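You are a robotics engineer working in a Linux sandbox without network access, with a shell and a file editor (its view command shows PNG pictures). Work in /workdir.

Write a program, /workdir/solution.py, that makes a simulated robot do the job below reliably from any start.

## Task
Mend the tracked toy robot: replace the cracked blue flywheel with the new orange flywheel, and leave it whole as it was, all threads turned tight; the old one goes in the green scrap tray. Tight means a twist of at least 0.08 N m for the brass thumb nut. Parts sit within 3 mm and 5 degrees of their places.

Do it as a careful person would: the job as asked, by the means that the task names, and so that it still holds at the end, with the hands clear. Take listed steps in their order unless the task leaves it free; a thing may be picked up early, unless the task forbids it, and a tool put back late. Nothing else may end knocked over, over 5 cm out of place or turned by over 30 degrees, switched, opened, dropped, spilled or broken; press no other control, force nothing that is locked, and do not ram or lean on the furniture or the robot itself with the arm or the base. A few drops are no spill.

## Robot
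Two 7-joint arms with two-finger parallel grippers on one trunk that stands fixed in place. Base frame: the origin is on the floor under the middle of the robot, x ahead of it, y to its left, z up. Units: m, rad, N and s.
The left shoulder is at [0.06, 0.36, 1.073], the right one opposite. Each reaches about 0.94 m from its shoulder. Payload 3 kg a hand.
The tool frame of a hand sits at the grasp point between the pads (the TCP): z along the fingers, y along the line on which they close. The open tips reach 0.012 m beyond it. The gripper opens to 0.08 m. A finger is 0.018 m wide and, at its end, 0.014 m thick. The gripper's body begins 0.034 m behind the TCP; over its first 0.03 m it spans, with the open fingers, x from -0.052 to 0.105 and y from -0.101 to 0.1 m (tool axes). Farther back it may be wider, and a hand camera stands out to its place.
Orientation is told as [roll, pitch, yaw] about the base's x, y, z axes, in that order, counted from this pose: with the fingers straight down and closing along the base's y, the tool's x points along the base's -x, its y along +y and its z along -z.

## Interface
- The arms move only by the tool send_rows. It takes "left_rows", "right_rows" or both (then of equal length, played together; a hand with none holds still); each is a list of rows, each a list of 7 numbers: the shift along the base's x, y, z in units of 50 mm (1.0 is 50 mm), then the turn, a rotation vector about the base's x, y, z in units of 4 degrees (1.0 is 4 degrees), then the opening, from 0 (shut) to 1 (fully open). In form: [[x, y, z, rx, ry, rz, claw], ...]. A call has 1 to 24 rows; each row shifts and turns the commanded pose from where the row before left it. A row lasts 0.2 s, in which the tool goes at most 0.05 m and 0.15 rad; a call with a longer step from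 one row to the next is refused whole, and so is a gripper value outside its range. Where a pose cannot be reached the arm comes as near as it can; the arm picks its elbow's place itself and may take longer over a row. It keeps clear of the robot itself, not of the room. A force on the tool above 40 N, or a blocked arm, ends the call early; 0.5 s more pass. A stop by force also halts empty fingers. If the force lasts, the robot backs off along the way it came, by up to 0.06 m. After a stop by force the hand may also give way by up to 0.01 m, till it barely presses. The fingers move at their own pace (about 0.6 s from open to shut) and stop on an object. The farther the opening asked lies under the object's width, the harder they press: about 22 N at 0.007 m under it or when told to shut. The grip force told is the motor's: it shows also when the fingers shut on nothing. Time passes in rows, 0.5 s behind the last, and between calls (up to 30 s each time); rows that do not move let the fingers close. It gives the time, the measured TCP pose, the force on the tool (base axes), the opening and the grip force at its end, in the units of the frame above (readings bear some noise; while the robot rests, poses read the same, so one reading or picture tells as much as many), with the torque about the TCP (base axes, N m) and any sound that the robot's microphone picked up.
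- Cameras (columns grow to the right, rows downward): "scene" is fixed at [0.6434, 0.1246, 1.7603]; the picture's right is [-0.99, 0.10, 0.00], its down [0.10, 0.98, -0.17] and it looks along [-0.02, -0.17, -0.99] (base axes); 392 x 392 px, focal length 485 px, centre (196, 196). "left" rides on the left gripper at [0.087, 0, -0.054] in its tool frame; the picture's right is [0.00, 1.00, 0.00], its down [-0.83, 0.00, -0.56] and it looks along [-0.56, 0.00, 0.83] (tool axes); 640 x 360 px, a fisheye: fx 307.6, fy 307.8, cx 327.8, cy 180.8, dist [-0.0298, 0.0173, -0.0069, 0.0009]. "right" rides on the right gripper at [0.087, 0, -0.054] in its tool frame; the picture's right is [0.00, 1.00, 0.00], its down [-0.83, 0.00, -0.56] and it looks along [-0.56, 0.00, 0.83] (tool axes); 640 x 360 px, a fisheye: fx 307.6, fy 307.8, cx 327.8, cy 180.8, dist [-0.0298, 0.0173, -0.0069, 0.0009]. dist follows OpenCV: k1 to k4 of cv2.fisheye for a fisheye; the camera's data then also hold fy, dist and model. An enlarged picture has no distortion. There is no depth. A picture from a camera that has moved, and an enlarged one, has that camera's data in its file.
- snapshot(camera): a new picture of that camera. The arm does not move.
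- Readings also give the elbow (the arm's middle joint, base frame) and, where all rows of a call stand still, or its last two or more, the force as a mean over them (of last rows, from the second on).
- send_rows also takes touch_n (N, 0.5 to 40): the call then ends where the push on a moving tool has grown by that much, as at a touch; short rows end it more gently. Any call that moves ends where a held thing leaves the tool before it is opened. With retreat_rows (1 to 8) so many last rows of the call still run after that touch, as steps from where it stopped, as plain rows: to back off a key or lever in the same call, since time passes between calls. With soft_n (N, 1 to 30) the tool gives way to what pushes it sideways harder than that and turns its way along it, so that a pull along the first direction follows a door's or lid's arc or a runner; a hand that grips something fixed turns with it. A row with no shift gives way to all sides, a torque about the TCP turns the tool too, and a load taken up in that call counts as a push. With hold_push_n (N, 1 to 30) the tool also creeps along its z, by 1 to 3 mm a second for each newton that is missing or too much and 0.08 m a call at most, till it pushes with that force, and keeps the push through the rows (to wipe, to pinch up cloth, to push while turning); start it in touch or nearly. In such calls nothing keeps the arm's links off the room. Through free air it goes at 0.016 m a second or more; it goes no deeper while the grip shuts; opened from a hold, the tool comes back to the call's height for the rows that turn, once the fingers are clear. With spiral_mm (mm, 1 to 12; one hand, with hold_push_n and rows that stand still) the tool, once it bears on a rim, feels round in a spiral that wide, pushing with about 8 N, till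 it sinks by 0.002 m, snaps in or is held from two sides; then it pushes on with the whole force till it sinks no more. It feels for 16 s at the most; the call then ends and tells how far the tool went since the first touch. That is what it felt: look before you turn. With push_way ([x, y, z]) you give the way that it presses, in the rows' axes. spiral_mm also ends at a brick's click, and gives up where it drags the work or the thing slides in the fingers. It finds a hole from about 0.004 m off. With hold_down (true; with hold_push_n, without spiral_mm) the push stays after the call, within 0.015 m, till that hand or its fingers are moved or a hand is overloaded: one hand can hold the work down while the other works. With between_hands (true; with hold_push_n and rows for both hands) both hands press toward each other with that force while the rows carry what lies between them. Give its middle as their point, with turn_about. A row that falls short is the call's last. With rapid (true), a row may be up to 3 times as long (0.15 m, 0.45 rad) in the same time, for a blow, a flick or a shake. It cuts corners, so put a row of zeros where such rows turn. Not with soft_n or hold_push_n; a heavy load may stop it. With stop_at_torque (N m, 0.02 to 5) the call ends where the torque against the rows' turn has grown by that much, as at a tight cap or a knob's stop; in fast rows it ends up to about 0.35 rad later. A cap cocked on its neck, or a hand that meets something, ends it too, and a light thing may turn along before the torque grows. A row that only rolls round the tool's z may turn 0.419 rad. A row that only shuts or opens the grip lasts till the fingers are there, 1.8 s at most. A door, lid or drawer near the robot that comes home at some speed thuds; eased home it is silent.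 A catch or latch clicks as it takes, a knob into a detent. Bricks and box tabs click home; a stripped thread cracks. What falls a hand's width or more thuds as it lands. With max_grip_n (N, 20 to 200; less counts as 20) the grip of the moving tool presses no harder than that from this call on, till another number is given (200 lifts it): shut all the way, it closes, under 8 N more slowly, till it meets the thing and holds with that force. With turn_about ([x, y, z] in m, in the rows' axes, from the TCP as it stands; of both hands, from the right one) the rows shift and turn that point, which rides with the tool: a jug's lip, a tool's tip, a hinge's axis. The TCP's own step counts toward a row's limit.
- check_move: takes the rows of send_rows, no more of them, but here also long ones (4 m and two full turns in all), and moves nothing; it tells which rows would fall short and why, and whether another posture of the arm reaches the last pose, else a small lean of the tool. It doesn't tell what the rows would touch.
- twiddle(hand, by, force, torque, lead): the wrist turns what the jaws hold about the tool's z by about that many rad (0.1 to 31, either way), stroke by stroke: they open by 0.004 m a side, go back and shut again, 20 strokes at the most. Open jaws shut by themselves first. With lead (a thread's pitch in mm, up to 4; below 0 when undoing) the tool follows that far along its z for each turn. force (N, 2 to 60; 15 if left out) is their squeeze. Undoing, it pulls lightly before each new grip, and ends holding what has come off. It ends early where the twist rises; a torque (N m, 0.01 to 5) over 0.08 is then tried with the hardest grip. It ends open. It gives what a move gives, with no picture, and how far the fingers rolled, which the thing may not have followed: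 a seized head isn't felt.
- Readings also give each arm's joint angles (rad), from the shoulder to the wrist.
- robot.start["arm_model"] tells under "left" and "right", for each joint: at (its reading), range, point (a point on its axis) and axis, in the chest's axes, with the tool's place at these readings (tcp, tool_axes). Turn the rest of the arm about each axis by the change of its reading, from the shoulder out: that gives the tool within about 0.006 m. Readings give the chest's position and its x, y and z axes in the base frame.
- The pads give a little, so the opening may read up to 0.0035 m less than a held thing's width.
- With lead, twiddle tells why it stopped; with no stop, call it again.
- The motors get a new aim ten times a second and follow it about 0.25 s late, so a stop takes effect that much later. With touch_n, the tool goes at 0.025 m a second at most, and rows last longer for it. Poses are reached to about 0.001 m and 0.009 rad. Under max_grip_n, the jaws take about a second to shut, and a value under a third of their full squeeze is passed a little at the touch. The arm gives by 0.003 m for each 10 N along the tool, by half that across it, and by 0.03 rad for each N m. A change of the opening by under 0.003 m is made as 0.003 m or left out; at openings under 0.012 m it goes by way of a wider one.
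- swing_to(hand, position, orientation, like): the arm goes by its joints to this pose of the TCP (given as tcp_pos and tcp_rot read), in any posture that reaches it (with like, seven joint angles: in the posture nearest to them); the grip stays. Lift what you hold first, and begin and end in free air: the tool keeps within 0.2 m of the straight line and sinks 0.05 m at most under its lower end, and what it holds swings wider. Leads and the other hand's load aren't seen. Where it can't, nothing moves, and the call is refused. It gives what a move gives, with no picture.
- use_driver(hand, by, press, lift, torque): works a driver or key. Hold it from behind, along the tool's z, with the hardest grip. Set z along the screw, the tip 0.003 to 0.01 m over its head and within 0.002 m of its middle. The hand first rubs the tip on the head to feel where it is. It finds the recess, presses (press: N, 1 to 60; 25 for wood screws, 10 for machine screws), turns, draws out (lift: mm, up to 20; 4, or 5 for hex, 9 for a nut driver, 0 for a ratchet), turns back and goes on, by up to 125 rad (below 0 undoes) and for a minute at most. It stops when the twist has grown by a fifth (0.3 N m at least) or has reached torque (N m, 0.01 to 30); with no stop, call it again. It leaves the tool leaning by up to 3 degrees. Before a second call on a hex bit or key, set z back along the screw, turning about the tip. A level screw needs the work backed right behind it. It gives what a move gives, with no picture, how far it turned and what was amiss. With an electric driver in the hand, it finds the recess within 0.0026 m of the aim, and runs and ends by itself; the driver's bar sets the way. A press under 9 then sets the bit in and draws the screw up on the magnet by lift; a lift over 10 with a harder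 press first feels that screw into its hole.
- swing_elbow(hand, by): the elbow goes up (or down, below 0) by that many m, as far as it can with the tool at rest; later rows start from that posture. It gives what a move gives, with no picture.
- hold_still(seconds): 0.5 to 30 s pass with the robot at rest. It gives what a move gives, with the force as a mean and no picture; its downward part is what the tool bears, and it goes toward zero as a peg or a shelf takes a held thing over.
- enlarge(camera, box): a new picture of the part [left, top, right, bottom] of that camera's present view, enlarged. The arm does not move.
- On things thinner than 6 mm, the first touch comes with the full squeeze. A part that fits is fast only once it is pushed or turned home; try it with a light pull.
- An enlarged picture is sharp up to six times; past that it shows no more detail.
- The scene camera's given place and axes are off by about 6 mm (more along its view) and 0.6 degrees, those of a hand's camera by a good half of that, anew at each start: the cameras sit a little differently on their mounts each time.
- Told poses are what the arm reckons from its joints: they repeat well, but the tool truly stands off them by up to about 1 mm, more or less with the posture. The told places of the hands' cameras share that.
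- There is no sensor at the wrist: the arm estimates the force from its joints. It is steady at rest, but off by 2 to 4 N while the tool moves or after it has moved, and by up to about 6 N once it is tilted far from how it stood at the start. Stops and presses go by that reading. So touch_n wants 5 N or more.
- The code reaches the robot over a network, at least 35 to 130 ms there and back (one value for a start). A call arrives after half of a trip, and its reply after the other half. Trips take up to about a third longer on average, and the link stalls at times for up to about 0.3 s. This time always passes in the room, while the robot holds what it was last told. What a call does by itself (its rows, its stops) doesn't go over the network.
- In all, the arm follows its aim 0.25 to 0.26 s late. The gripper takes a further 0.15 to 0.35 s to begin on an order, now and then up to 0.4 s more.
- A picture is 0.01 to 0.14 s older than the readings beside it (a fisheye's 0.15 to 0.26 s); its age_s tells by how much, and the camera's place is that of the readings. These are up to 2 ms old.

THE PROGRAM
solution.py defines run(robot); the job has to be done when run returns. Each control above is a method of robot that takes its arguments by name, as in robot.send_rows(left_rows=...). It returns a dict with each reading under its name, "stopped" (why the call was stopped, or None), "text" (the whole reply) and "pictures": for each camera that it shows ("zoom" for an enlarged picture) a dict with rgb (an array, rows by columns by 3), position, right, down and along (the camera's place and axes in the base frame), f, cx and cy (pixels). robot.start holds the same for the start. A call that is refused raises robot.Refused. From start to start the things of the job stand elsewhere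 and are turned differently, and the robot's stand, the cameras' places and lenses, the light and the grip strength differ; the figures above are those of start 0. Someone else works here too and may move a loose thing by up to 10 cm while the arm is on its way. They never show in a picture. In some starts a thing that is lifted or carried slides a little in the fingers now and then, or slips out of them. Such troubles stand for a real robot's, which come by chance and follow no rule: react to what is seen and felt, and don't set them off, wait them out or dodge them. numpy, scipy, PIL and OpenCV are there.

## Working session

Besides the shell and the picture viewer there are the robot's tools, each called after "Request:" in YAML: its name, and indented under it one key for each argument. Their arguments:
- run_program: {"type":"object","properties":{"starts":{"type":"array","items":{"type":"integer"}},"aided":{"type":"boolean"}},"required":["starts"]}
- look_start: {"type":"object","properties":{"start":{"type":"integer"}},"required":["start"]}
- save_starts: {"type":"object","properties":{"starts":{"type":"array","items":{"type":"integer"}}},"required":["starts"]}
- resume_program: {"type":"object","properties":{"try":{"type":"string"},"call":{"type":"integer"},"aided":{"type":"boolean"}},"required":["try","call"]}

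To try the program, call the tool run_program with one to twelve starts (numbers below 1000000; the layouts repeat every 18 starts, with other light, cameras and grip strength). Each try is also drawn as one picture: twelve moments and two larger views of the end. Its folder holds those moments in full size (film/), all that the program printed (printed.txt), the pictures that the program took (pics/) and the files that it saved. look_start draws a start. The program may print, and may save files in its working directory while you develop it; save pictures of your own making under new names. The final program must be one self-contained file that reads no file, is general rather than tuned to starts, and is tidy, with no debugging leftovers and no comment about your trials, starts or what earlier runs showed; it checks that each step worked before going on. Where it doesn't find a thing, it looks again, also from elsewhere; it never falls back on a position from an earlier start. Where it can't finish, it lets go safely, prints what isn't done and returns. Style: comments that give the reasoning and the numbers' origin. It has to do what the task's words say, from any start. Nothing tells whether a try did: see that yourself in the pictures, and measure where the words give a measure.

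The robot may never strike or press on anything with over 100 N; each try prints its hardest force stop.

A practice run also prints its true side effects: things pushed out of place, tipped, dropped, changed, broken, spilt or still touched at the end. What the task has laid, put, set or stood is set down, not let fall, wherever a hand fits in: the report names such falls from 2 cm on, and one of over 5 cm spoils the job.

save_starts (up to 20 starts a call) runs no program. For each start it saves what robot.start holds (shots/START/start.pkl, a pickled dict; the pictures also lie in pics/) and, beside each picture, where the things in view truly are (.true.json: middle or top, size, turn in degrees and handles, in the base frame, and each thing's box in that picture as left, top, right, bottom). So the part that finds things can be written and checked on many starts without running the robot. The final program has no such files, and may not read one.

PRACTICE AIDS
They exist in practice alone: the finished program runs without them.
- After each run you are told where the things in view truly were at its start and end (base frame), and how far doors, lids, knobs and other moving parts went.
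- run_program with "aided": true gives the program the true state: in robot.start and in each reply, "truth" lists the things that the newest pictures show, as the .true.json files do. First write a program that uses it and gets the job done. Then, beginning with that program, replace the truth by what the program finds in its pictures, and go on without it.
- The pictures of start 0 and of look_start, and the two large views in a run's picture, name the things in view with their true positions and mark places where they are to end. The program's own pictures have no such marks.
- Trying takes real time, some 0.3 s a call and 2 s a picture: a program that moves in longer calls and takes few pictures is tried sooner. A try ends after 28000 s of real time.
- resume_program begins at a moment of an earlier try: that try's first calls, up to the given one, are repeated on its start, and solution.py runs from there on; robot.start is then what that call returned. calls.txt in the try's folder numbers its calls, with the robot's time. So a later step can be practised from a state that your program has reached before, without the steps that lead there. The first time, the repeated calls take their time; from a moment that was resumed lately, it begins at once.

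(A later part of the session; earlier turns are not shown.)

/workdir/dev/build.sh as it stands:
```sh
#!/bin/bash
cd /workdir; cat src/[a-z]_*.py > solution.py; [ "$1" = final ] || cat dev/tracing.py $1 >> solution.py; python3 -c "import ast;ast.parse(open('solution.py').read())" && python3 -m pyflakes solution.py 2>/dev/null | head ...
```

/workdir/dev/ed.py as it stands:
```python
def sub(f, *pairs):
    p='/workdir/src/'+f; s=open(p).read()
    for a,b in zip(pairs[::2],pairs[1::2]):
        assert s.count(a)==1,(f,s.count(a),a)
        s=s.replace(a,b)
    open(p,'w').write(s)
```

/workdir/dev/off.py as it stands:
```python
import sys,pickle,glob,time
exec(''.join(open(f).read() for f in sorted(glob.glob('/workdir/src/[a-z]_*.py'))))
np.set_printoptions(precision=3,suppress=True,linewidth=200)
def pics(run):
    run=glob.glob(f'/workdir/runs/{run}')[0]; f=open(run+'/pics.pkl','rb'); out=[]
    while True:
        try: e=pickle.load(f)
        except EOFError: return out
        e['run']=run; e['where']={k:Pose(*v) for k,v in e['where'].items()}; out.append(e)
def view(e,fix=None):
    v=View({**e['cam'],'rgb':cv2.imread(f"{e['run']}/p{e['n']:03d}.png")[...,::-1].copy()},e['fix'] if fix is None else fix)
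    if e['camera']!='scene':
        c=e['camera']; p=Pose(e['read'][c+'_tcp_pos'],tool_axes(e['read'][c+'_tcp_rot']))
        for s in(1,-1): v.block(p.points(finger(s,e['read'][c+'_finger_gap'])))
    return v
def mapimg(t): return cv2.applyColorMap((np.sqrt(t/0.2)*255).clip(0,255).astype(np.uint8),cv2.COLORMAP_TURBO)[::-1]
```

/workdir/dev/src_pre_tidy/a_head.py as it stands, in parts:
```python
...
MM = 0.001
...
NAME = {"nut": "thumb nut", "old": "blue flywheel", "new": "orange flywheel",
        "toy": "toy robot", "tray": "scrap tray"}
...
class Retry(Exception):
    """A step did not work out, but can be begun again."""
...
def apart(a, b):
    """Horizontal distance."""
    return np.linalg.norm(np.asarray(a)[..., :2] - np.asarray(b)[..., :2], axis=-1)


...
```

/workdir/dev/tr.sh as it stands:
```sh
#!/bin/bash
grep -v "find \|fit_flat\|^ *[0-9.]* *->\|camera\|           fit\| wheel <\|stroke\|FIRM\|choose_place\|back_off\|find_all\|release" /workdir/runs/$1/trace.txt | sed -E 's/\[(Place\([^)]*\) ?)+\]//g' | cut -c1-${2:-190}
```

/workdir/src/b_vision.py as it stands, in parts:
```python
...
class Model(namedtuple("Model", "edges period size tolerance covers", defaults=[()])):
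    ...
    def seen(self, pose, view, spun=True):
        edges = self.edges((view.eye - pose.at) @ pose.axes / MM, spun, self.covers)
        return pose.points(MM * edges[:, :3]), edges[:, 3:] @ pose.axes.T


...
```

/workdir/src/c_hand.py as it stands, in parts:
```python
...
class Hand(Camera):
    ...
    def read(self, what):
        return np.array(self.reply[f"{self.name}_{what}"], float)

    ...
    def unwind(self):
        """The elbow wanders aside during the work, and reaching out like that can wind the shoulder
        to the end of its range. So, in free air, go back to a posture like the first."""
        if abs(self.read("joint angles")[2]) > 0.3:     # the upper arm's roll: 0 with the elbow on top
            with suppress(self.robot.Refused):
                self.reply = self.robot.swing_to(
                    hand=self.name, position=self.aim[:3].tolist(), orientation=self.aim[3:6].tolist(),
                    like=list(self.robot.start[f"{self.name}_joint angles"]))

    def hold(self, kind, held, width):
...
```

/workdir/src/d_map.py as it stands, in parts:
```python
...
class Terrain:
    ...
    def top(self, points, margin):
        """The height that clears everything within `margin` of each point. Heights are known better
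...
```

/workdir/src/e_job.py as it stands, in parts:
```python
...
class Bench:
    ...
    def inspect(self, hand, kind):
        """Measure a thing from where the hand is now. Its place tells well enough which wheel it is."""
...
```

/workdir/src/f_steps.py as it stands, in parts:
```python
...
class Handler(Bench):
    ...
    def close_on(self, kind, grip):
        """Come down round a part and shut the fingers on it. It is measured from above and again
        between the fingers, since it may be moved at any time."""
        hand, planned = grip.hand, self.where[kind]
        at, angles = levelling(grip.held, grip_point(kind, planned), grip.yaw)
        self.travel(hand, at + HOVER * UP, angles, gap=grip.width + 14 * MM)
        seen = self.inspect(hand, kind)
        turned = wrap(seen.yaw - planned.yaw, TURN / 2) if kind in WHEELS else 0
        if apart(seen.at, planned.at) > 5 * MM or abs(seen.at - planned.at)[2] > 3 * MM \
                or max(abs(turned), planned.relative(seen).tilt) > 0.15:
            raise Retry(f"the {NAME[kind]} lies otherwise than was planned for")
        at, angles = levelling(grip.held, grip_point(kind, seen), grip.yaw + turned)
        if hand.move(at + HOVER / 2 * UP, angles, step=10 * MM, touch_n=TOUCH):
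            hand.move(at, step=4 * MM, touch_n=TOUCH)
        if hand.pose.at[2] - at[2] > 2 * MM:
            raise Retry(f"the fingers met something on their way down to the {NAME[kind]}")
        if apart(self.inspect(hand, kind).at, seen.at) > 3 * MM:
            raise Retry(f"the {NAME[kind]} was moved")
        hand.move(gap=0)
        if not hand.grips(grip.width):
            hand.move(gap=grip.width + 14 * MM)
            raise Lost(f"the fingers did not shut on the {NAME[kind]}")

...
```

View /workdir/dev/t.png

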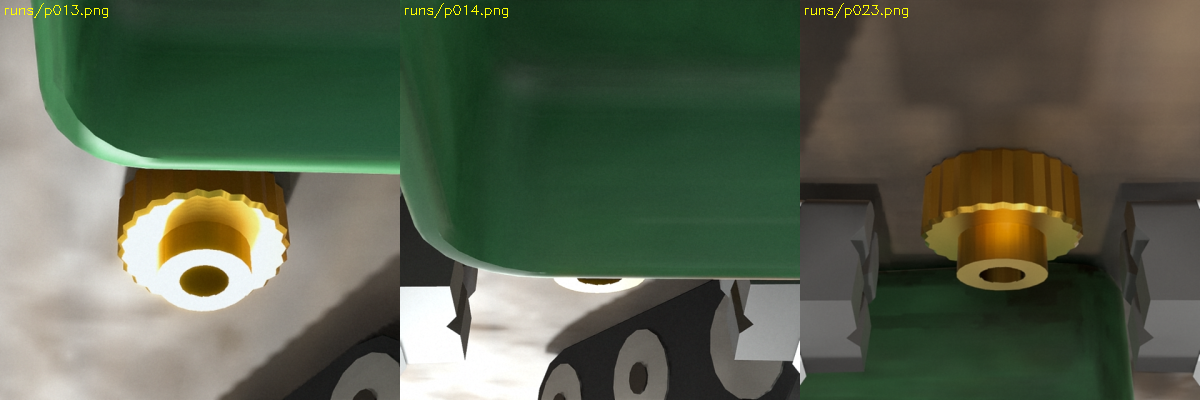

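Request:
resume_program:
  try: "057_start184"
  call: 248
  aided: true

```text
start 184: the program ran to its end; ended at 574 s after 77 calls; force stops 0; side effects: none; picture: runs/062_start184/film.png
truly, at the start (base frame, m): tracked toy robot middle [0.717, 0.019, 0.833], turned -132.0 degrees; orange flywheel middle [0.799, 0.185, 0.805], turned -160.0 degrees; brass thumb nut middle [0.72, 0.022, 0.863], turned -132.0 degrees; cracked blue flywheel middle [0.72, 0.022, 0.851], turned -132.0 degrees; green scrap tray top [0.74, -0.13, 0.804], turned -87.0 degrees; green scrap tray middle [0.74, -0.13, 0.813], turned -87.0 degrees
truly, at the end (base frame, m): 
truly, parts that move: red score dial turns from 0 (shut) to 200 (open) degrees: 0 at the start, 0 to 0 on the way, 0 at the end; blue score dial turns from 0 (shut) to 200 (open) degrees: 0 at the start, 0 to 0 on the way, 0 at the end; white flipper toy robot rear wheels turns from 0 (shut) to 360 (open) degrees: -0 at the start, -0 to -0 on the way, -0 at the end
   - there was no way to take the thumb nut where it lay.
   - the thumb nut is not where it was.
   - the thumb nut is not where it was.
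   - the thumb nut is not where it was.
   FAILED []
```

```bash
cd /workdir; dev/tr.sh 062_start184 200
```

```text
 419.4 set_aside nut
 419.4   take nut 
 419.4     look_closely nut
 431.1       fit pic1 nut <[0.7616, -0.0651, 0.7994] yaw -4.3 tilt 179.8 s 0.93> off [0.5, -0.3, -0.5]
 431.1     choose_grip nut  -> None
 431.1   extend_map right nut
 452.9   choose_grip nut  -> None
 452.9   draw_clear nut
 462.5     STOP right stopped in row 13 (right hand): the force on the tool changed by as much as goal [ 0.7592 -0.0571  0.8184  0.     -0.      1.8326  0.    ] at [ 0.7598 -0.0558  0.8264] F [1. 0. 0
 465.6 PRINT    - there was no way to take the thumb nut where it lay.
 472.7   UNWIND right [ 0.649 -0.876 -0.675] [ 0.422 -0.77  -0.503] None
 472.7     fit pic9 nut <[0.769, -0.0557, 0.7988] yaw -6.1 tilt 178.5 s 0.36> off [7.4, 9.4, -0.7]
 472.7     TUMBLED pic9 nut <[0.7695, -0.0462, 0.806] yaw 9.4 tilt 177.2 s 0.80> 1.0s
 472.7 set_aside nut
 472.7   take nut 
 472.7     look_closely nut
 482.8       fit pic12 nut <[0.7689, -0.0485, 0.7998] yaw 10.4 tilt 179.6 s 0.84> off [0.2, -1.0, -0.3]
 482.8       TUMBLED pic12 nut <[0.7689, -0.0485, 0.7998] yaw 115.4 tilt 179.6 s 0.85> 2.6s
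 482.8     choose_grip nut  -> Grip(right lean -0.25 yaw 1.67 w 0.024)
 482.8     close_on nut Grip(right lean -0.25 yaw 1.67 w 0.024)
 490.5       fit pic13 nut <[0.7689, -0.0488, 0.7999] yaw 10.5 tilt 179.7 s 0.91> off [0.0, -0.3, 0.1]
 494.3       fit pic14 nut <[0.779, -0.0536, 0.8096] yaw 17.9 tilt 179.0 s 0.25> off [10.1, -4.7, 9.7]
 494.3       TUMBLED pic14 nut <[0.7647, -0.0229, 0.7958] yaw -114.3 tilt 161.5 s 0.00> 3.4s
 494.3 PRINT    - the thumb nut is not where it was.
 505.0   UNWIND right [ 0.497 -0.805 -0.565] [ 0.428 -0.771 -0.51 ] None
 505.0     fit pic18 nut <[0.7687, -0.0482, 0.7975] yaw 9.7 tilt 177.5 s 0.86> off [-0.2, 0.6, -2.4]
 505.0     TUMBLED pic18 nut <[0.7687, -0.0482, 0.7973] yaw -5.3 tilt 177.5 s 0.85> 1.0s
 505.0 set_aside nut
 505.0   take nut 
 505.0     look_closely nut
 514.8       fit pic21 nut <[0.769, -0.0487, 0.7997] yaw 10.5 tilt 179.7 s 0.85> off [-0.1, -1.1, -0.3]
 514.8       TUMBLED pic21 nut <[0.769, -0.0487, 0.7997] yaw 115.4 tilt 179.7 s 0.86> 2.4s
 514.8     choose_grip nut  -> Grip(right lean -0.25 yaw 1.58 w 0.024)
 514.8     close_on nut Grip(right lean -0.25 yaw 1.58 w 0.024)
 522.4       fit pic22 nut <[0.7687, -0.0486, 0.7999] yaw 10.5 tilt 179.7 s 0.92> off [-0.3, 0.1, 0.2]
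 526.3       fit pic23 nut <[0.7683, -0.0411, 0.7974] yaw 9.9 tilt 178.2 s 0.16> off [-0.4, 7.5, -2.5]
 526.3       TUMBLED pic23 nut <[0.7667, -0.0251, 0.7939] yaw -114.6 tilt 163.3 s 0.00> 3.4s
 526.3 PRINT    - the thumb nut is not where it was.
 538.5   UNWIND right [ 0.517 -0.799 -0.576] [ 0.419 -0.77  -0.501] None
 538.5     fit pic27 nut <[0.7688, -0.0481, 0.7977] yaw 9.7 tilt 177.5 s 0.86> off [0.1, 0.4, -2.2]
 538.5     TUMBLED pic27 nut <[0.7687, -0.0483, 0.7972] yaw -5.3 tilt 177.6 s 0.86> 1.0s
 538.5 set_aside nut
 538.5   take nut 
 538.5     look_closely nut
 548.6       fit pic30 nut <[0.7689, -0.0487, 0.7997] yaw 10.5 tilt 179.7 s 0.86> off [-0.2, -1.1, -0.3]
 548.6       TUMBLED pic30 nut <[0.7689, -0.0487, 0.7998] yaw 115.5 tilt 179.7 s 0.84> 2.3s
 548.6     choose_grip nut  -> Grip(right lean -0.25 yaw 1.58 w 0.024)
 548.6     close_on nut Grip(right lean -0.25 yaw 1.58 w 0.024)
 556.4       fit pic31 nut <[0.7689, -0.0487, 0.7997] yaw 10.5 tilt 179.7 s 0.90> off [0.0, 0.1, -0.1]
 560.4       fit pic32 nut <[0.7794, -0.0582, 0.8111] yaw 14.1 tilt 179.7 s 0.22> off [10.5, -9.5, 11.4]
 560.4       TUMBLED pic32 nut <[0.7664, -0.0099, 0.7874] yaw -111.2 tilt 162.7 s 0.00> 3.4s
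 560.4 PRINT    - the thumb nut is not where it was.
 571.8   UNWIND right [ 0.515 -0.801 -0.576] [ 0.426 -0.766 -0.508] None
 571.8     fit pic36 nut <[0.7688, -0.0481, 0.7979] yaw 9.7 tilt 177.5 s 0.86> off [-0.2, 0.6, -1.8]
 571.8     TUMBLED pic36 nut <[0.7687, -0.0482, 0.7973] yaw -5.3 tilt 177.5 s 0.86> 0.9s
 571.8 STATE 77
 571.8 END pictures 38 real 149
```

```bash
cd /workdir; python3 - <<'E'
exec(open('dev/ed.py').read())
sub('f_steps.py',
'''        if apart(self.inspect(hand, kind).at, seen.at) > 3 * MM:
            raise Retry(f"the {NAME[kind]} was moved")
''','''        with suppress(Lost):    # from this low a neighbour may hide it; the opening will tell if it is gone
            if apart(self.inspect(hand, kind).at, seen.at) > 3 * MM:
                raise Retry(f"the {NAME[kind]} was moved")
''')
sub('c_hand.py',
'''So, in free air, go back to a posture like the first."""
        if abs(self.read("joint angles")[2]) > 0.3:     # the upper arm's roll: 0 with the elbow on top
            with suppress(self.robot.Refused):
                self.reply = self.robot.swing_to(
                    hand=self.name, position=self.aim[:3].tolist(), orientation=self.aim[3:6].tolist(),
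                    like=list(self.robot.start[f"{self.name}_joint angles"]))
''','''So, in free air, bring the elbow back on top."""
        joints = self.read("joint angles")
        if abs(joints[2]) > 0.3:    # the upper arm's roll; only the elbow and the wrist are to stay bent
            with suppress(self.robot.Refused):
                self.reply = self.robot.swing_to(
                    hand=self.name, position=self.aim[:3].tolist(), orientation=self.aim[3:6].tolist(),
                    like=(joints * [0, 0, 0, 1, 0, 1, 0]).tolist())
''')
E
dev/drop.sh 057_start184 83 nut "[((0,14),),((-40,8),),((45,5),)]"
```

```text
2103 solution.py
```

Request:
resume_program:
  try: "057_start184"
  call: 248
  aided: true

```text
start 184: the program ran to its end; ended at 571 s after 74 calls; force stops 0; side effects: flywheel nut on the floor; picture: runs/063_start184/film.png
truly, at the start (base frame, m): tracked toy robot middle [0.717, 0.019, 0.833], turned -132.0 degrees; orange flywheel middle [0.799, 0.185, 0.805], turned -160.0 degrees; brass thumb nut middle [0.72, 0.022, 0.863], turned -132.0 degrees; cracked blue flywheel middle [0.72, 0.022, 0.851], turned -132.0 degrees; green scrap tray top [0.74, -0.13, 0.804], turned -87.0 degrees; green scrap tray middle [0.74, -0.13, 0.813], turned -87.0 degrees
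truly, at the end (base frame, m): tracked toy robot middle [0.718, 0.017, 0.833], turned -118.0 degrees; orange flywheel middle [0.719, 0.021, 0.851], turned -121.0 degrees; brass thumb nut middle [0.793, -0.439, 0.007], turned 62.0 degrees; cracked blue flywheel middle [0.74, -0.13, 0.809], turned -118.0 degrees; green scrap tray top [0.74, -0.131, 0.804], turned -87.0 degrees; green scrap tray middle [0.74, -0.131, 0.813], turned -87.0 degrees; trophy cup middle [0.935, 0.05, 0.853], turned -100.0 degrees; red score dial middle [0.953, -0.077, 0.817], turned to 0.0 degrees (shut 0.0, open 200.0); blue score dial middle [0.953, -0.169, 0.817], turned to 0.0 degrees (shut 0.0, open 200.0); index card middle [1.1, -0.12, 0.8], turned -87.0 degrees; blue armour brick middle [0.941, 0.375, 0.842], turned 10.0 degrees; white flipper toy robot rear wheels middle [0.944, 0.375, 0.811], turned to -0.0 degrees (shut 0.0, open 360.0)
truly, parts that move: red score dial turns from 0 (shut) to 200 (open) degrees: 0 at the start, 0 to 0 on the way, 0 at the end; blue score dial turns from 0 (shut) to 200 (open) degrees: 0 at the start, 0 to 0 on the way, 0 at the end; white flipper toy robot rear wheels turns from 0 (shut) to 360 (open) degrees: -0 at the start, -0 to -0 on the way, -0 at the end; grey scoop of the white robot turns from 0 (shut) to 70 (open) degrees: -0 at the start, -0 to -0 on the way, -0 at the end
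   - there was no way to take the thumb nut where it lay.
   ok ([-113.0, 2.0, -59.0], 0)
The thumb nut has slipped out of the fingers.
DROP nut (0, 14) None true ([370.0, 282.0, -859.0], 180) Traceback (most recent call last):
  File "solution.py", line 2058, in run
    try: _run(_Rb(robot))
         ~~~~^^^^^^^^^^^^
  File "solution.py", line 2102, in _run
    _dropat(j, 'nut', *a)
    ~~~~~~~^^^^^^^^^^^^^^
  File "solution.py", line 2084, in _dropat
    if _tr(j, kind) and _tr(j, kind)[0][2] < -200: raise SystemError('floor or hidden')
                                                   ^^^^^^^^^^^^^^^^^^^^^^^^^^^^^^^^^^^^
SystemError: floor or hidden
```

```bash
cd /workdir; dev/tr.sh 063_start184 200 | sed -n 10,50p; awk 'length>120 {print FILENAME": "FNR}' src/*.py; dev/build.sh
```

```text
 466.1 PRINT    - there was no way to take the thumb nut where it lay.
 474.2   UNWIND right [ 0.644 -0.876 -0.674] [-0.183 -0.668  0.007] None
 474.2     fit pic9 nut <[0.768, -0.0561, 0.7991] yaw -4.8 tilt 177.0 s 0.39> off [6.5, 9.0, -0.4]
 474.2     TUMBLED pic9 nut <[0.7683, -0.0472, 0.8026] yaw -126.6 tilt 177.2 s 0.81> 0.9s
 474.2 set_aside nut
 474.2   take nut 
 474.2     look_closely nut
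 484.3       fit pic12 nut <[0.7683, -0.0491, 0.7996] yaw -125.3 tilt 179.6 s 0.85> off [0.3, -1.4, -0.5]
 484.3       TUMBLED pic12 nut <[0.7683, -0.0491, 0.7996] yaw -5.3 tilt 179.6 s 0.85> 2.5s
 484.3     choose_grip nut  -> Grip(right lean -0.25 yaw 1.57 w 0.024)
 484.3     close_on nut Grip(right lean -0.25 yaw 1.57 w 0.024)
 492.0       fit pic13 nut <[0.7679, -0.0489, 0.7998] yaw -125.2 tilt 179.7 s 0.90> off [-0.4, 0.3, 0.1]
 495.9       fit pic14 nut <[0.7773, -0.0548, 0.8109] yaw -127.2 tilt 179.5 s 0.24> off [9.5, -6.0, 11.2]
 495.9       TUMBLED pic14 nut <[0.7666, -0.017, 0.7906] yaw -115.0 tilt 163.3 s 0.00> 3.6s
 502.3     fit pic15 nut <[0.7675, -0.049, 0.8084] yaw -125.2 tilt 179.9 s 0.63> off [-0.6, -0.1, -0.2]
 502.3   turn_over right
 518.8     fit pic16 nut <[0.6501, 0.0173, 1.0396] yaw -180.0 tilt 90.2 s 0.83> off [0.3, 0.7, -1.2]
 537.1     UNWIND left [ 0.798  0.461 -0.337] [ 0.539  0.44  -0.021] None
 537.1   lay left 
 542.0     fit pic17 nut <[0.7762, 0.1195, 0.8271] yaw 35.5 tilt 0.4 s 0.93> off [0.7, -0.6, 0.8]
 546.8     STOP left stopped in row 9 (left hand): the force on the tool changed by as much as w goal [ 0.7758  0.1201  0.8062 -0.0008  0.0087 -1.5708  0.    ] at [0.7755 0.1205 0.8137] F [0.7 1.2 3.4
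 546.8     lower_onto left [0.7757, 0.1198, 0.814] -> True
 550.0     fit pic18 nut <[0.7754, 0.1193, 0.8132] yaw 35.5 tilt 0.2 s 0.92> off [-0.0, -0.9, -0.3]
 550.0 choose_grip nut  -> Grip(left lean 0.00 yaw -1.56 w 0.024)
 550.0 choose_grip nut  -> Grip(left lean 0.00 yaw -1.56 w 0.024)
 550.0 STATE 58
 550.0 choose_grip nut  -> Grip(left lean 0.00 yaw -1.56 w 0.024)
 550.0 take nut 
 550.0   choose_grip nut  -> Grip(left lean 0.00 yaw -1.56 w 0.024)
 550.0   close_on nut Grip(left lean 0.00 yaw -1.56 w 0.024)
 554.2     fit pic19 nut <[0.7754, 0.1198, 0.8133] yaw 35.5 tilt 0.1 s 0.93> off [0.0, 0.5, -0.2]
 558.0     fit pic20 nut <[0.7754, 0.12, 0.8132] yaw 35.5 tilt 0.2 s 0.87> off [-0.1, 0.2, -0.3]
 560.8   fit pic21 nut <[0.7751, 0.1202, 0.8212] yaw 35.5 tilt 0.2 s 0.91> off [0.0, 0.1, -0.6]
 566.0   PRINT The thumb nut has slipped out of the fingers.
 568.8 DROP (0, 14)
 568.8 PRINT Traceback (most recent call last):
  File "solution.py", line 2058, in run
    try: _run(_Rb(robot))
         ~~~~^^^^^^^^^^^^
  File "solution.py", line 2102, in _run
    _dropat(j, 'nut', *a)
2060 solution.py
```

Request:
run_program:
  starts: [189,190,191,192,193,194,195,196,197]

```text
start 189: the program ran to its end; ended at 493 s after 338 calls; force stops 0; side effects: none; picture: runs/064_start189/film.png
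truly, at the start (base frame, m): tracked toy robot middle [0.743, 0.108, 0.833], turned -125.0 degrees; orange flywheel middle [0.692, 0.271, 0.805], turned -138.0 degrees; brass thumb nut middle [0.746, 0.112, 0.863], turned -125.0 degrees; cracked blue flywheel middle [0.746, 0.112, 0.851], turned -125.0 degrees; green scrap tray top [0.69, -0.08, 0.804], turned -87.0 degrees; green scrap tray middle [0.69, -0.08, 0.813], turned -87.0 degrees; blue score dial middle [0.903, -0.119, 0.817], turned to 0.0 degrees (shut 0.0, open 200.0); red score dial middle [0.903, -0.027, 0.817], turned to 0.0 degrees (shut 0.0, open 200.0)
truly, at the end (base frame, m): tracked toy robot middle [0.744, 0.113, 0.833], turned -126.0 degrees; orange flywheel middle [0.746, 0.117, 0.851], turned -127.0 degrees; brass thumb nut middle [0.746, 0.117, 0.863], turned 113.0 degrees; cracked blue flywheel middle [0.69, -0.08, 0.809], turned -118.0 degrees; green scrap tray top [0.69, -0.08, 0.804], turned -87.0 degrees
truly, parts that move: blue score dial turns from 0 (shut) to 200 (open) degrees: 0 at the start, 0 to 0 on the way, 0 at the end; red score dial turns from 0 (shut) to 200 (open) degrees: 0 at the start, 0 to 0 on the way, 0 at the end; white flipper toy robot rear wheels turns from 0 (shut) to 360 (open) degrees: -0 at the start, -0 to -0 on the way, -0 at the end; grey scoop of the white robot turns from 0 (shut) to 70 (open) degrees: -0 at the start, -0 to -0 on the way, -0 at the end; white flipper toy robot front wheels turns from 0 (shut) to 360 (open) degrees: -0 at the start, -0 to -0 on the way, -0 at the end
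Trying to put the nut back on: the thumb nut is not where it was.
The toy robot is mended.

start 190: the program ran to its end; ended at 399 s after 256 calls; force stops 0; side effects: none; picture: runs/064_start190/film.png
truly, at the start (base frame, m): tracked toy robot middle [0.704, -0.034, 0.833], turned -147.0 degrees; orange flywheel middle [0.602, 0.091, 0.805], turned -87.0 degrees; brass thumb nut middle [0.708, -0.031, 0.863], turned -147.0 degrees; cracked blue flywheel middle [0.708, -0.031, 0.851], turned -147.0 degrees; green scrap tray top [0.69, -0.23, 0.804], turned -87.0 degrees; green scrap tray middle [0.69, -0.23, 0.813], turned -87.0 degrees; blue score dial middle [0.903, -0.268, 0.817], turned to 0.0 degrees (shut 0.0, open 200.0); red score dial middle [0.903, -0.177, 0.817], turned to 0.0 degrees (shut 0.0, open 200.0); trophy cup middle [0.885, -0.05, 0.853], turned -100.0 degrees
truly, at the end (base frame, m): tracked toy robot middle [0.71, -0.032, 0.833], turned -161.0 degrees; orange flywheel middle [0.714, -0.031, 0.851], turned -159.0 degrees; brass thumb nut middle [0.714, -0.03, 0.863], turned 76.0 degrees; cracked blue flywheel middle [0.69, -0.228, 0.809], turned -141.0 degrees; green scrap tray top [0.69, -0.23, 0.804], turned -87.0 degrees
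truly, parts that move: blue score dial turns from 0 (shut) to 200 (open) degrees: 0 at the start, 0 to 0 on the way, 0 at the end; red score dial turns from 0 (shut) to 200 (open) degrees: 0 at the start, 0 to 0 on the way, 0 at the end; white flipper toy robot rear wheels turns from 0 (shut) to 360 (open) degrees: -0 at the start, -0 to -0 on the way, -0 at the end; grey scoop of the white robot turns from 0 (shut) to 70 (open) degrees: -0 at the start, -0 to -0 on the way, -0 at the end; white flipper toy robot front wheels turns from 0 (shut) to 360 (open) degrees: -0 at the start, -0 to -0 on the way, -0 at the end
The toy robot is mended.

start 191: the program ran to its end; ended at 413 s after 272 calls; force stops 0; side effects: none; picture: runs/064_start191/film.png
truly, at the start (base frame, m): tracked toy robot middle [0.602, 0.088, 0.833], turned -126.0 degrees; orange flywheel middle [0.719, 0.006, 0.805], turned -176.0 degrees; brass thumb nut middle [0.605, 0.092, 0.863], turned -126.0 degrees; cracked blue flywheel middle [0.605, 0.092, 0.851], turned -126.0 degrees; green scrap tray top [0.64, -0.13, 0.804], turned -87.0 degrees; green scrap tray middle [0.64, -0.13, 0.813], turned -87.0 degrees; blue score dial middle [0.853, -0.169, 0.817], turned to 0.0 degrees (shut 0.0, open 200.0); red score dial middle [0.853, -0.077, 0.817], turned to 0.0 degrees (shut 0.0, open 200.0); trophy cup middle [0.835, 0.05, 0.853], turned -100.0 degrees; blue armour brick middle [0.841, 0.375, 0.842], turned 10.0 degrees; white flipper toy robot rear wheels middle [0.844, 0.375, 0.811], turned to -0.0 degrees (shut 0.0, open 360.0); white flipper toy robot middle [0.881, 0.382, 0.819], turned 10.0 degrees
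truly, at the end (base frame, m): tracked toy robot middle [0.6, 0.086, 0.833], turned -125.0 degrees; orange flywheel middle [0.603, 0.089, 0.851], turned -125.0 degrees; brass thumb nut middle [0.603, 0.089, 0.863], turned 34.0 degrees; cracked blue flywheel middle [0.641, -0.13, 0.809], turned -124.0 degrees; green scrap tray top [0.64, -0.13, 0.804], turned -87.0 degrees
truly, parts that move: blue score dial turns from 0 (shut) to 200 (open) degrees: 0 at the start, 0 to 0 on the way, 0 at the end; red score dial turns from 0 (shut) to 200 (open) degrees: 0 at the start, 0 to 0 on the way, 0 at the end; white flipper toy robot rear wheels turns from 0 (shut) to 360 (open) degrees: -0 at the start, -0 to -0 on the way, -0 at the end; grey scoop of the white robot turns from 0 (shut) to 70 (open) degrees: -0 at the start, -0 to -0 on the way, -0 at the end; white flipper toy robot front wheels turns from 0 (shut) to 360 (open) degrees: -0 at the start, -0 to -0 on the way, -0 at the end
The toy robot is mended.

start 192: the program ran to its end; ended at 432 s after 289 calls; force stops 0; side effects: none; picture: runs/064_start192/film.png
truly, at the start (base frame, m): tracked toy robot middle [0.68, -0.011, 0.833], turned -155.0 degrees; orange flywheel middle [0.732, 0.138, 0.805], turned -6.0 degrees; brass thumb nut middle [0.685, -0.009, 0.863], turned -155.0 degrees; cracked blue flywheel middle [0.685, -0.009, 0.851], turned -155.0 degrees; green scrap tray top [0.64, -0.18, 0.804], turned -87.0 degrees; green scrap tray middle [0.64, -0.18, 0.813], turned -87.0 degrees; blue score dial middle [0.853, -0.218, 0.817], turned to 0.0 degrees (shut 0.0, open 200.0); blue armour brick middle [0.84, 0.325, 0.842], turned 10.0 degrees; red score dial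 middle [0.853, -0.127, 0.817], turned to 0.0 degrees (shut 0.0, open 200.0); white flipper toy robot rear wheels middle [0.844, 0.325, 0.811], turned to -0.0 degrees (shut 0.0, open 360.0)
truly, at the end (base frame, m): tracked toy robot middle [0.675, -0.014, 0.833], turned -160.0 degrees; orange flywheel middle [0.679, -0.013, 0.851], turned 18.0 degrees; brass thumb nut middle [0.679, -0.012, 0.863], turned 106.0 degrees; cracked blue flywheel middle [0.639, -0.18, 0.809], turned -152.0 degrees; green scrap tray top [0.64, -0.18, 0.804], turned -87.0 degrees; green scrap tray middle [0.64, -0.18, 0.813], turned -87.0 degrees
truly, parts that move: blue score dial turns from 0 (shut) to 200 (open) degrees: 0 at the start, 0 to 0 on the way, 0 at the end; red score dial turns from 0 (shut) to 200 (open) degrees: 0 at the start, 0 to 0 on the way, 0 at the end; white flipper toy robot rear wheels turns from 0 (shut) to 360 (open) degrees: -0 at the start, -0 to -0 on the way, -0 at the end; grey scoop of the white robot turns from 0 (shut) to 70 (open) degrees: -0 at the start, -0 to -0 on the way, -0 at the end; white flipper toy robot front wheels turns from 0 (shut) to 360 (open) degrees: -0 at the start, -0 to -0 on the way, -0 at the end; dial turns from 0 (shut) to 355 (open) degrees: 0 at the start, 0 to 0 on the way, 0 at the end; bell plunger slides from 0 (shut) to 6 (open) mm: -0 at the start, -0 to -0 on the way, -0 at the end
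The toy robot is mended.

start 193: the program ran to its end; ended at 462 s after 291 calls; force stops 0; side effects: none; picture: runs/064_start193/film.png
truly, at the start (base frame, m): tracked toy robot middle [0.653, -0.03, 0.833], turned -180.0 degrees; orange flywheel middle [0.772, 0.182, 0.805], turned -95.0 degrees; brass thumb nut middle [0.658, -0.03, 0.863], turned -180.0 degrees; cracked blue flywheel middle [0.657, -0.03, 0.851], turned -180.0 degrees; green scrap tray top [0.69, -0.23, 0.804], turned -87.0 degrees; green scrap tray middle [0.69, -0.23, 0.813], turned -87.0 degrees
truly, at the end (base frame, m): tracked toy robot middle [0.651, -0.028, 0.833], turned 172.0 degrees; orange flywheel middle [0.656, -0.029, 0.851], turned 172.0 degrees; brass thumb nut middle [0.655, -0.028, 0.863], turned 23.0 degrees; cracked blue flywheel middle [0.693, -0.23, 0.809], turned 176.0 degrees; green scrap tray top [0.69, -0.23, 0.804], turned -87.0 degrees
truly, parts that move: red score dial turns from 0 (shut) to 200 (open) degrees: 0 at the start, 0 to 0 on the way, 0 at the end; blue score dial turns from 0 (shut) to 200 (open) degrees: 0 at the start, 0 to 0 on the way, 0 at the end; white flipper toy robot rear wheels turns from 0 (shut) to 360 (open) degrees: -0 at the start, -0 to -0 on the way, -0 at the end; grey scoop of the white robot turns from 0 (shut) to 70 (open) degrees: -0 at the start, -0 to -0 on the way, -0 at the end; white flipper toy robot front wheels turns from 0 (shut) to 360 (open) degrees: -0 at the start, -0 to -0 on the way, -0 at the end; dial turns from 0 (shut) to 355 (open) degrees: 0 at the start, 0 to 0 on the way, 0 at the end; bell plunger slides from 0 (shut) to 6 (open) mm: -0 at the start, -0 to -0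 on the way, -0 at the end
Trying to lay the old wheel in the tray: the tray stands otherwise than was planned for.
The toy robot is mended.

start 194: the program ran to its end; ended at 553 s after 364 calls; force stops 0; side effects: none; picture: runs/064_start194/film.png
truly, at the start (base frame, m): tracked toy robot middle [0.751, 0.059, 0.833], turned -173.0 degrees; orange flywheel middle [0.771, 0.199, 0.805], turned 112.0 degrees; brass thumb nut middle [0.756, 0.059, 0.863], turned -173.0 degrees; cracked blue flywheel middle [0.756, 0.059, 0.851], turned -173.0 degrees; green scrap tray top [0.74, -0.08, 0.804], turned -87.0 degrees; green scrap tray middle [0.74, -0.08, 0.813], turned -87.0 degrees
truly, at the end (base frame, m): tracked toy robot middle [0.749, 0.058, 0.833], turned 178.0 degrees; orange flywheel middle [0.754, 0.057, 0.851], turned 179.0 degrees; brass thumb nut middle [0.754, 0.058, 0.863], turned 101.0 degrees; cracked blue flywheel middle [0.74, -0.08, 0.809], turned 164.0 degrees; green scrap tray top [0.74, -0.08, 0.804], turned -87.0 degrees
truly, parts that move: red score dial turns from 0 (shut) to 200 (open) degrees: 0 at the start, 0 to 0 on the way, 0 at the end; blue score dial turns from 0 (shut) to 200 (open) degrees: 0 at the start, 0 to 0 on the way, 0 at the end; white flipper toy robot rear wheels turns from 0 (shut) to 360 (open) degrees: -0 at the start, -0 to -0 on the way, -0 at the end; grey scoop of the white robot turns from 0 (shut) to 70 (open) degrees: -0 at the start, -0 to -0 on the way, -0 at the end; white flipper toy robot front wheels turns from 0 (shut) to 360 (open) degrees: -0 at the start, -0 to -0 on the way, -0 at the end
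Trying to lay the old wheel in the tray: the left hand was stopped on its way.
The blue flywheel has slipped out of the fingers.
Trying to put the nut back on: the left hand was stopped on its way.
The thumb nut has slipped out of the fingers.
Trying to put the nut back on: the stud is not where it was.
Trying to put the nut back on: the stud is not where it was.
Trying to tighten the nut: the toy's heading cannot be made out.
The toy robot is mended.

start 195: the program ran to its end; ended at 405 s after 248 calls; force stops 0; side effects: none; picture: runs/064_start195/film.png
truly, at the start (base frame, m): tracked toy robot middle [0.745, 0.02, 0.833], turned -80.0 degrees; orange flywheel middle [0.722, 0.163, 0.805], turned 115.0 degrees; brass thumb nut middle [0.744, 0.024, 0.863], turned -80.0 degrees; cracked blue flywheel middle [0.744, 0.024, 0.851], turned -80.0 degrees; green scrap tray top [0.79, -0.13, 0.804], turned -87.0 degrees; green scrap tray middle [0.79, -0.13, 0.813], turned -87.0 degrees
truly, at the end (base frame, m): tracked toy robot middle [0.746, 0.019, 0.833], turned -89.0 degrees; orange flywheel middle [0.746, 0.023, 0.851], turned 92.0 degrees; brass thumb nut middle [0.746, 0.023, 0.863], turned -18.0 degrees; cracked blue flywheel middle [0.789, -0.132, 0.809], turned -95.0 degrees; green scrap tray top [0.79, -0.13, 0.804], turned -87.0 degrees
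truly, parts that move: red score dial turns from 0 (shut) to 200 (open) degrees: 0 at the start, 0 to 0 on the way, 0 at the end; blue score dial turns from 0 (shut) to 200 (open) degrees: 0 at the start, 0 to 0 on the way, 0 at the end; white flipper toy robot rear wheels turns from 0 (shut) to 360 (open) degrees: -0 at the start, -0 to -0 on the way, -0 at the end; white flipper toy robot front wheels turns from 0 (shut) to 360 (open) degrees: -0 at the start, -0 to -0 on the way, -0 at the end; grey scoop of the white robot turns from 0 (shut) to 70 (open) degrees: -0 at the start, -0 to -0 on the way, -0 at the end
The toy robot is mended.

start 196: the program ran to its end; ended at 383 s after 255 calls; force stops 0; side effects: none; picture: runs/064_start196/film.png
truly, at the start (base frame, m): tracked toy robot middle [0.554, 0.069, 0.833], turned -120.0 degrees; orange flywheel middle [0.687, 0.139, 0.805], turned -83.0 degrees; brass thumb nut middle [0.557, 0.073, 0.863], turned -120.0 degrees; cracked blue flywheel middle [0.557, 0.073, 0.851], turned -120.0 degrees; green scrap tray top [0.59, -0.08, 0.804], turned -87.0 degrees; green scrap tray middle [0.59, -0.08, 0.813], turned -87.0 degrees; trophy cup middle [0.785, 0.1, 0.853], turned -100.0 degrees; blue armour brick middle [0.791, 0.425, 0.842], turned 10.0 degrees; blue score dial middle [0.803, -0.119, 0.817], turned to 0.0 degrees (shut 0.0, open 200.0); white flipper toy robot rear wheels middle [0.794, 0.425, 0.811], turned to -0.0 degrees (shut 0.0, open 360.0); red score dial middle [0.803, -0.027, 0.817], turned to 0.0 degrees (shut 0.0, open 200.0); white flipper toy robot middle [0.831, 0.432, 0.819], turned 10.0 degrees; grey scoop of the white robot middle [0.848, 0.435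, 0.824], turned to -0.0 degrees (shut 0.0, open 70.0); white flipper toy robot front wheels middle [0.838, 0.433, 0.811], turned to -0.0 degrees (shut 0.0, open 360.0)
truly, at the end (base frame, m): tracked toy robot middle [0.558, 0.069, 0.833], turned -122.0 degrees; orange flywheel middle [0.561, 0.073, 0.851], turned -124.0 degrees; brass thumb nut middle [0.561, 0.073, 0.863], turned 19.0 degrees; cracked blue flywheel middle [0.593, -0.08, 0.809], turned -116.0 degrees; green scrap tray top [0.59, -0.08, 0.804], turned -87.0 degrees
truly, parts that move: blue score dial turns from 0 (shut) to 200 (open) degrees: 0 at the start, 0 to 0 on the way, 0 at the end; white flipper toy robot rear wheels turns from 0 (shut) to 360 (open) degrees: -0 at the start, -0 to -0 on the way, -0 at the end; red score dial turns from 0 (shut) to 200 (open) degrees: 0 at the start, 0 to 0 on the way, 0 at the end; grey scoop of the white robot turns from 0 (shut) to 70 (open) degrees: -0 at the start, -0 to -0 on the way, -0 at the end; white flipper toy robot front wheels turns from 0 (shut) to 360 (open) degrees: -0 at the start, -0 to -0 on the way, -0 at the end
The toy robot is mended.

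start 197: the program ran to its end; ended at 284 s after 162 calls; force stops 0; side effects: none; picture: runs/064_start197/film.png
truly, at the start (base frame, m): tracked toy robot middle [0.724, 0.013, 0.833], turned -88.0 degrees; orange flywheel middle [0.873, 0.07, 0.805], turned -4.0 degrees; brass thumb nut middle [0.724, 0.017, 0.863], turned -88.0 degrees; cracked blue flywheel middle [0.724, 0.017, 0.851], turned -88.0 degrees; green scrap tray top [0.79, -0.13, 0.804], turned -87.0 degrees; green scrap tray middle [0.79, -0.13, 0.813], turned -87.0 degrees
truly, at the end (base frame, m): tracked toy robot middle [0.721, 0.014, 0.833], turned -88.0 degrees; orange flywheel middle [0.873, 0.07, 0.805], turned -4.0 degrees; brass thumb nut middle [0.794, 0.119, 0.807], turned -57.0 degrees; cracked blue flywheel middle [0.749, -0.056, 0.813], turned -71.0 degrees; green scrap tray top [0.79, -0.132, 0.804], turned -86.0 degrees
truly, parts that move: red score dial turns from 0 (shut) to 200 (open) degrees: 0 at the start, 0 to 0 on the way, 0 at the end; blue score dial turns from 0 (shut) to 200 (open) degrees: 0 at the start, 0 to 0 on the way, 0 at the end; white flipper toy robot rear wheels turns from 0 (shut) to 360 (open) degrees: -0 at the start, -0 to -0 on the way, -0 at the end; white flipper toy robot front wheels turns from 0 (shut) to 360 (open) degrees: -0 at the start, -0 to -0 on the way, -0 at the end; grey scoop of the white robot turns from 0 (shut) to 70 (open) degrees: -0 at the start, -0 to -0 on the way, -0 at the end
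Trying to lay the old wheel in the tray: the right hand was stopped on its way.
The blue flywheel has slipped out of the fingers.
Trying to lay the old wheel in the tray: there is no room to lay the blue flywheel down.
Trying to lay the old wheel in the tray: there is no room to lay the blue flywheel down.
Trying to lay the old wheel in the tray: there is no room to lay the blue flywheel down.
Trying to lay the old wheel in the tray: there is no room to lay the blue flywheel down.
Trying to lay the old wheel in the tray: there is no room to lay the blue flywheel down.
Trying to lay the old wheel in the tray: there is no room to lay the blue flywheel down.
Trying to lay the old wheel in the tray: there is no room to lay the blue flywheel down.
Trying to lay the old wheel in the tray: there is no room to lay the blue flywheel down.
Trying to lay the old wheel in the tray: there is no room to lay the blue flywheel down.
Trying to lay the old wheel in the tray: there is no room to lay the blue flywheel down.
Trying to lay the old wheel in the tray: there is no room to lay the blue flywheel down.
Could not lay the old wheel in the tray. Not done: the old wheel laid in the tray, the new wheel put on, the nut tightened on it, the finished toy checked.
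```

```bash
cd /workdir; dev/tr.sh 064_start197 220 | sed -n '/scrap_old/,$p' | head -48; dev/tr.sh 064_start197 220 | tail -12; cat dev/ld.py
```

```text
 184.1 scrap_old
 184.1   take old 
 184.1     choose_grip old  -> Grip(right lean 0.00 yaw 1.09 w 0.048)
 184.1     calibrate right old
 191.5       UNWIND left [-0.639 -0.717  0.398] [-0.185 -0.668  0.012] None
 222.9     choose_grip old  -> Grip(right lean 0.00 yaw 1.13 w 0.048)
 222.9     close_on old Grip(right lean 0.00 yaw 1.13 w 0.048)
 235.7   lay right 
 238.1     STOP right stopped in row 8 (right hand): the held thing left the tool; the commanded  goal [ 0.7878 -0.13    0.8535 -0.0034  0.0029  0.9394  0.    ] at [ 0.7499 -0.0463  0.8749] F [-0.4 -1.5 -1. ] gap 0.0099
 238.1 PRINT Trying to lay the old wheel in the tray: the right hand was stopped on its way.
 238.1   PRINT The blue flywheel has slipped out of the fingers.
 247.3     fit pic58 nut <[0.7941, 0.1186, 0.8172] yaw -19.7 tilt 1.1 s 0.66> off [-0.3, -1.3, 2.6]
 247.3     TUMBLED pic59 old <[0.7503, -0.0536, 0.8744] yaw -72.4 tilt 21.1 s 0.46> 0.6s
 247.3     TUMBLED pic60 old <[0.748, -0.0563, 0.817] yaw -72.0 tilt 19.1 s 0.83> 0.5s
 247.3 STATE 147
 247.3 scrap_old
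 247.3   take old 
 247.3     look_closely old
 258.9       TUMBLED pic62 old <[0.7491, -0.057, 0.8187] yaw -72.7 tilt 18.9 s 0.85> 1.3s
 258.9     choose_grip old  -> Grip(right lean 0.00 yaw 1.96 w 0.048)
 258.9     close_on old Grip(right lean 0.00 yaw 1.96 w 0.048)
 264.8       TUMBLED pic63 old <[0.7492, -0.0572, 0.8185] yaw -70.3 tilt 19.2 s 0.70> 1.1s
 269.5       TUMBLED pic64 old <[0.7493, -0.057, 0.8184] yaw -71.4 tilt 19.1 s 0.61> 1.0s
 273.9   set_aside old
 273.9     take old 
 273.9     lay right 
 273.9 PRINT Trying to lay the old wheel in the tray: there is no room to lay the blue flywheel down.
 273.9 STATE 158
 273.9 scrap_old
 273.9   take old 
 273.9   set_aside old
 273.9     take old 
 273.9     lay right 
 273.9 PRINT Trying to lay the old wheel in the tray: there is no room to lay the blue flywheel down.
 273.9 STATE 158
 273.9 scrap_old
 273.9   take old 
 273.9   set_aside old
 273.9     take old 
 273.9     lay right 
 273.9 PRINT Trying to lay the old wheel in the tray: there is no room to lay the blue flywheel down.
 273.9 STATE 158
 273.9 scrap_old
 273.9   take old 
 273.9   set_aside old
 273.9     take old 
 273.9     lay right 
 273.9 PRINT Trying to lay the old wheel in the tray: there is no room to lay the blue flywheel down.
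 273.9   take old 
 273.9   set_aside old
 273.9     take old 
 273.9     lay right 
 273.9 PRINT Trying to lay the old wheel in the tray: there is no room to lay the blue flywheel down.
 273.9 STATE 158
 273.9 set_aside old
 273.9   take old 
 273.9   lay right 
 276.8 STOP right stopped in row 6 (right hand): the force on the tool changed by as much as  goal [ 0.7496 -0.0556  0.8125  0.     -0.      1.9838  0.    ] at [ 0.7501 -0.0559  0.8194] F [ 0.8 -1.   0.2] gap 0.0476
 283.8 PRINT Could not lay the old wheel in the tray. Not done: the old wheel laid in the tray, the new wheel put on, the nut tightened on it, the finished toy checked.
 283.8 END pictures 65 real 322
exec(open('/workdir/dev/off.py').read())
import gzip
def load(path):
    d, cams, w, where, cl = pickle.load(gzip.open(path)); j = Job.__new__(Job); j.missed = []; j.__dict__.update(d); j.robot = None; objs = []
    for cls, c in zip((Camera, Hand, Hand), cams):
        o = cls.__new__(cls); o.__dict__.update({k: (Pose(*v[:2]) if isinstance(v, tuple) and v[-1] == 'P' else v) for k, v in c.items()}); o.robot = None; objs.append(o)
    j.scene, j.hands = objs[0], objs[1:]; j.worker = j.hands[w]; j.where = {k: Pose(*v) for k, v in where.items()}; j.clutter = Clutter.__new__(Clutter); j.clutter.__dict__.update(cl); return j
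```

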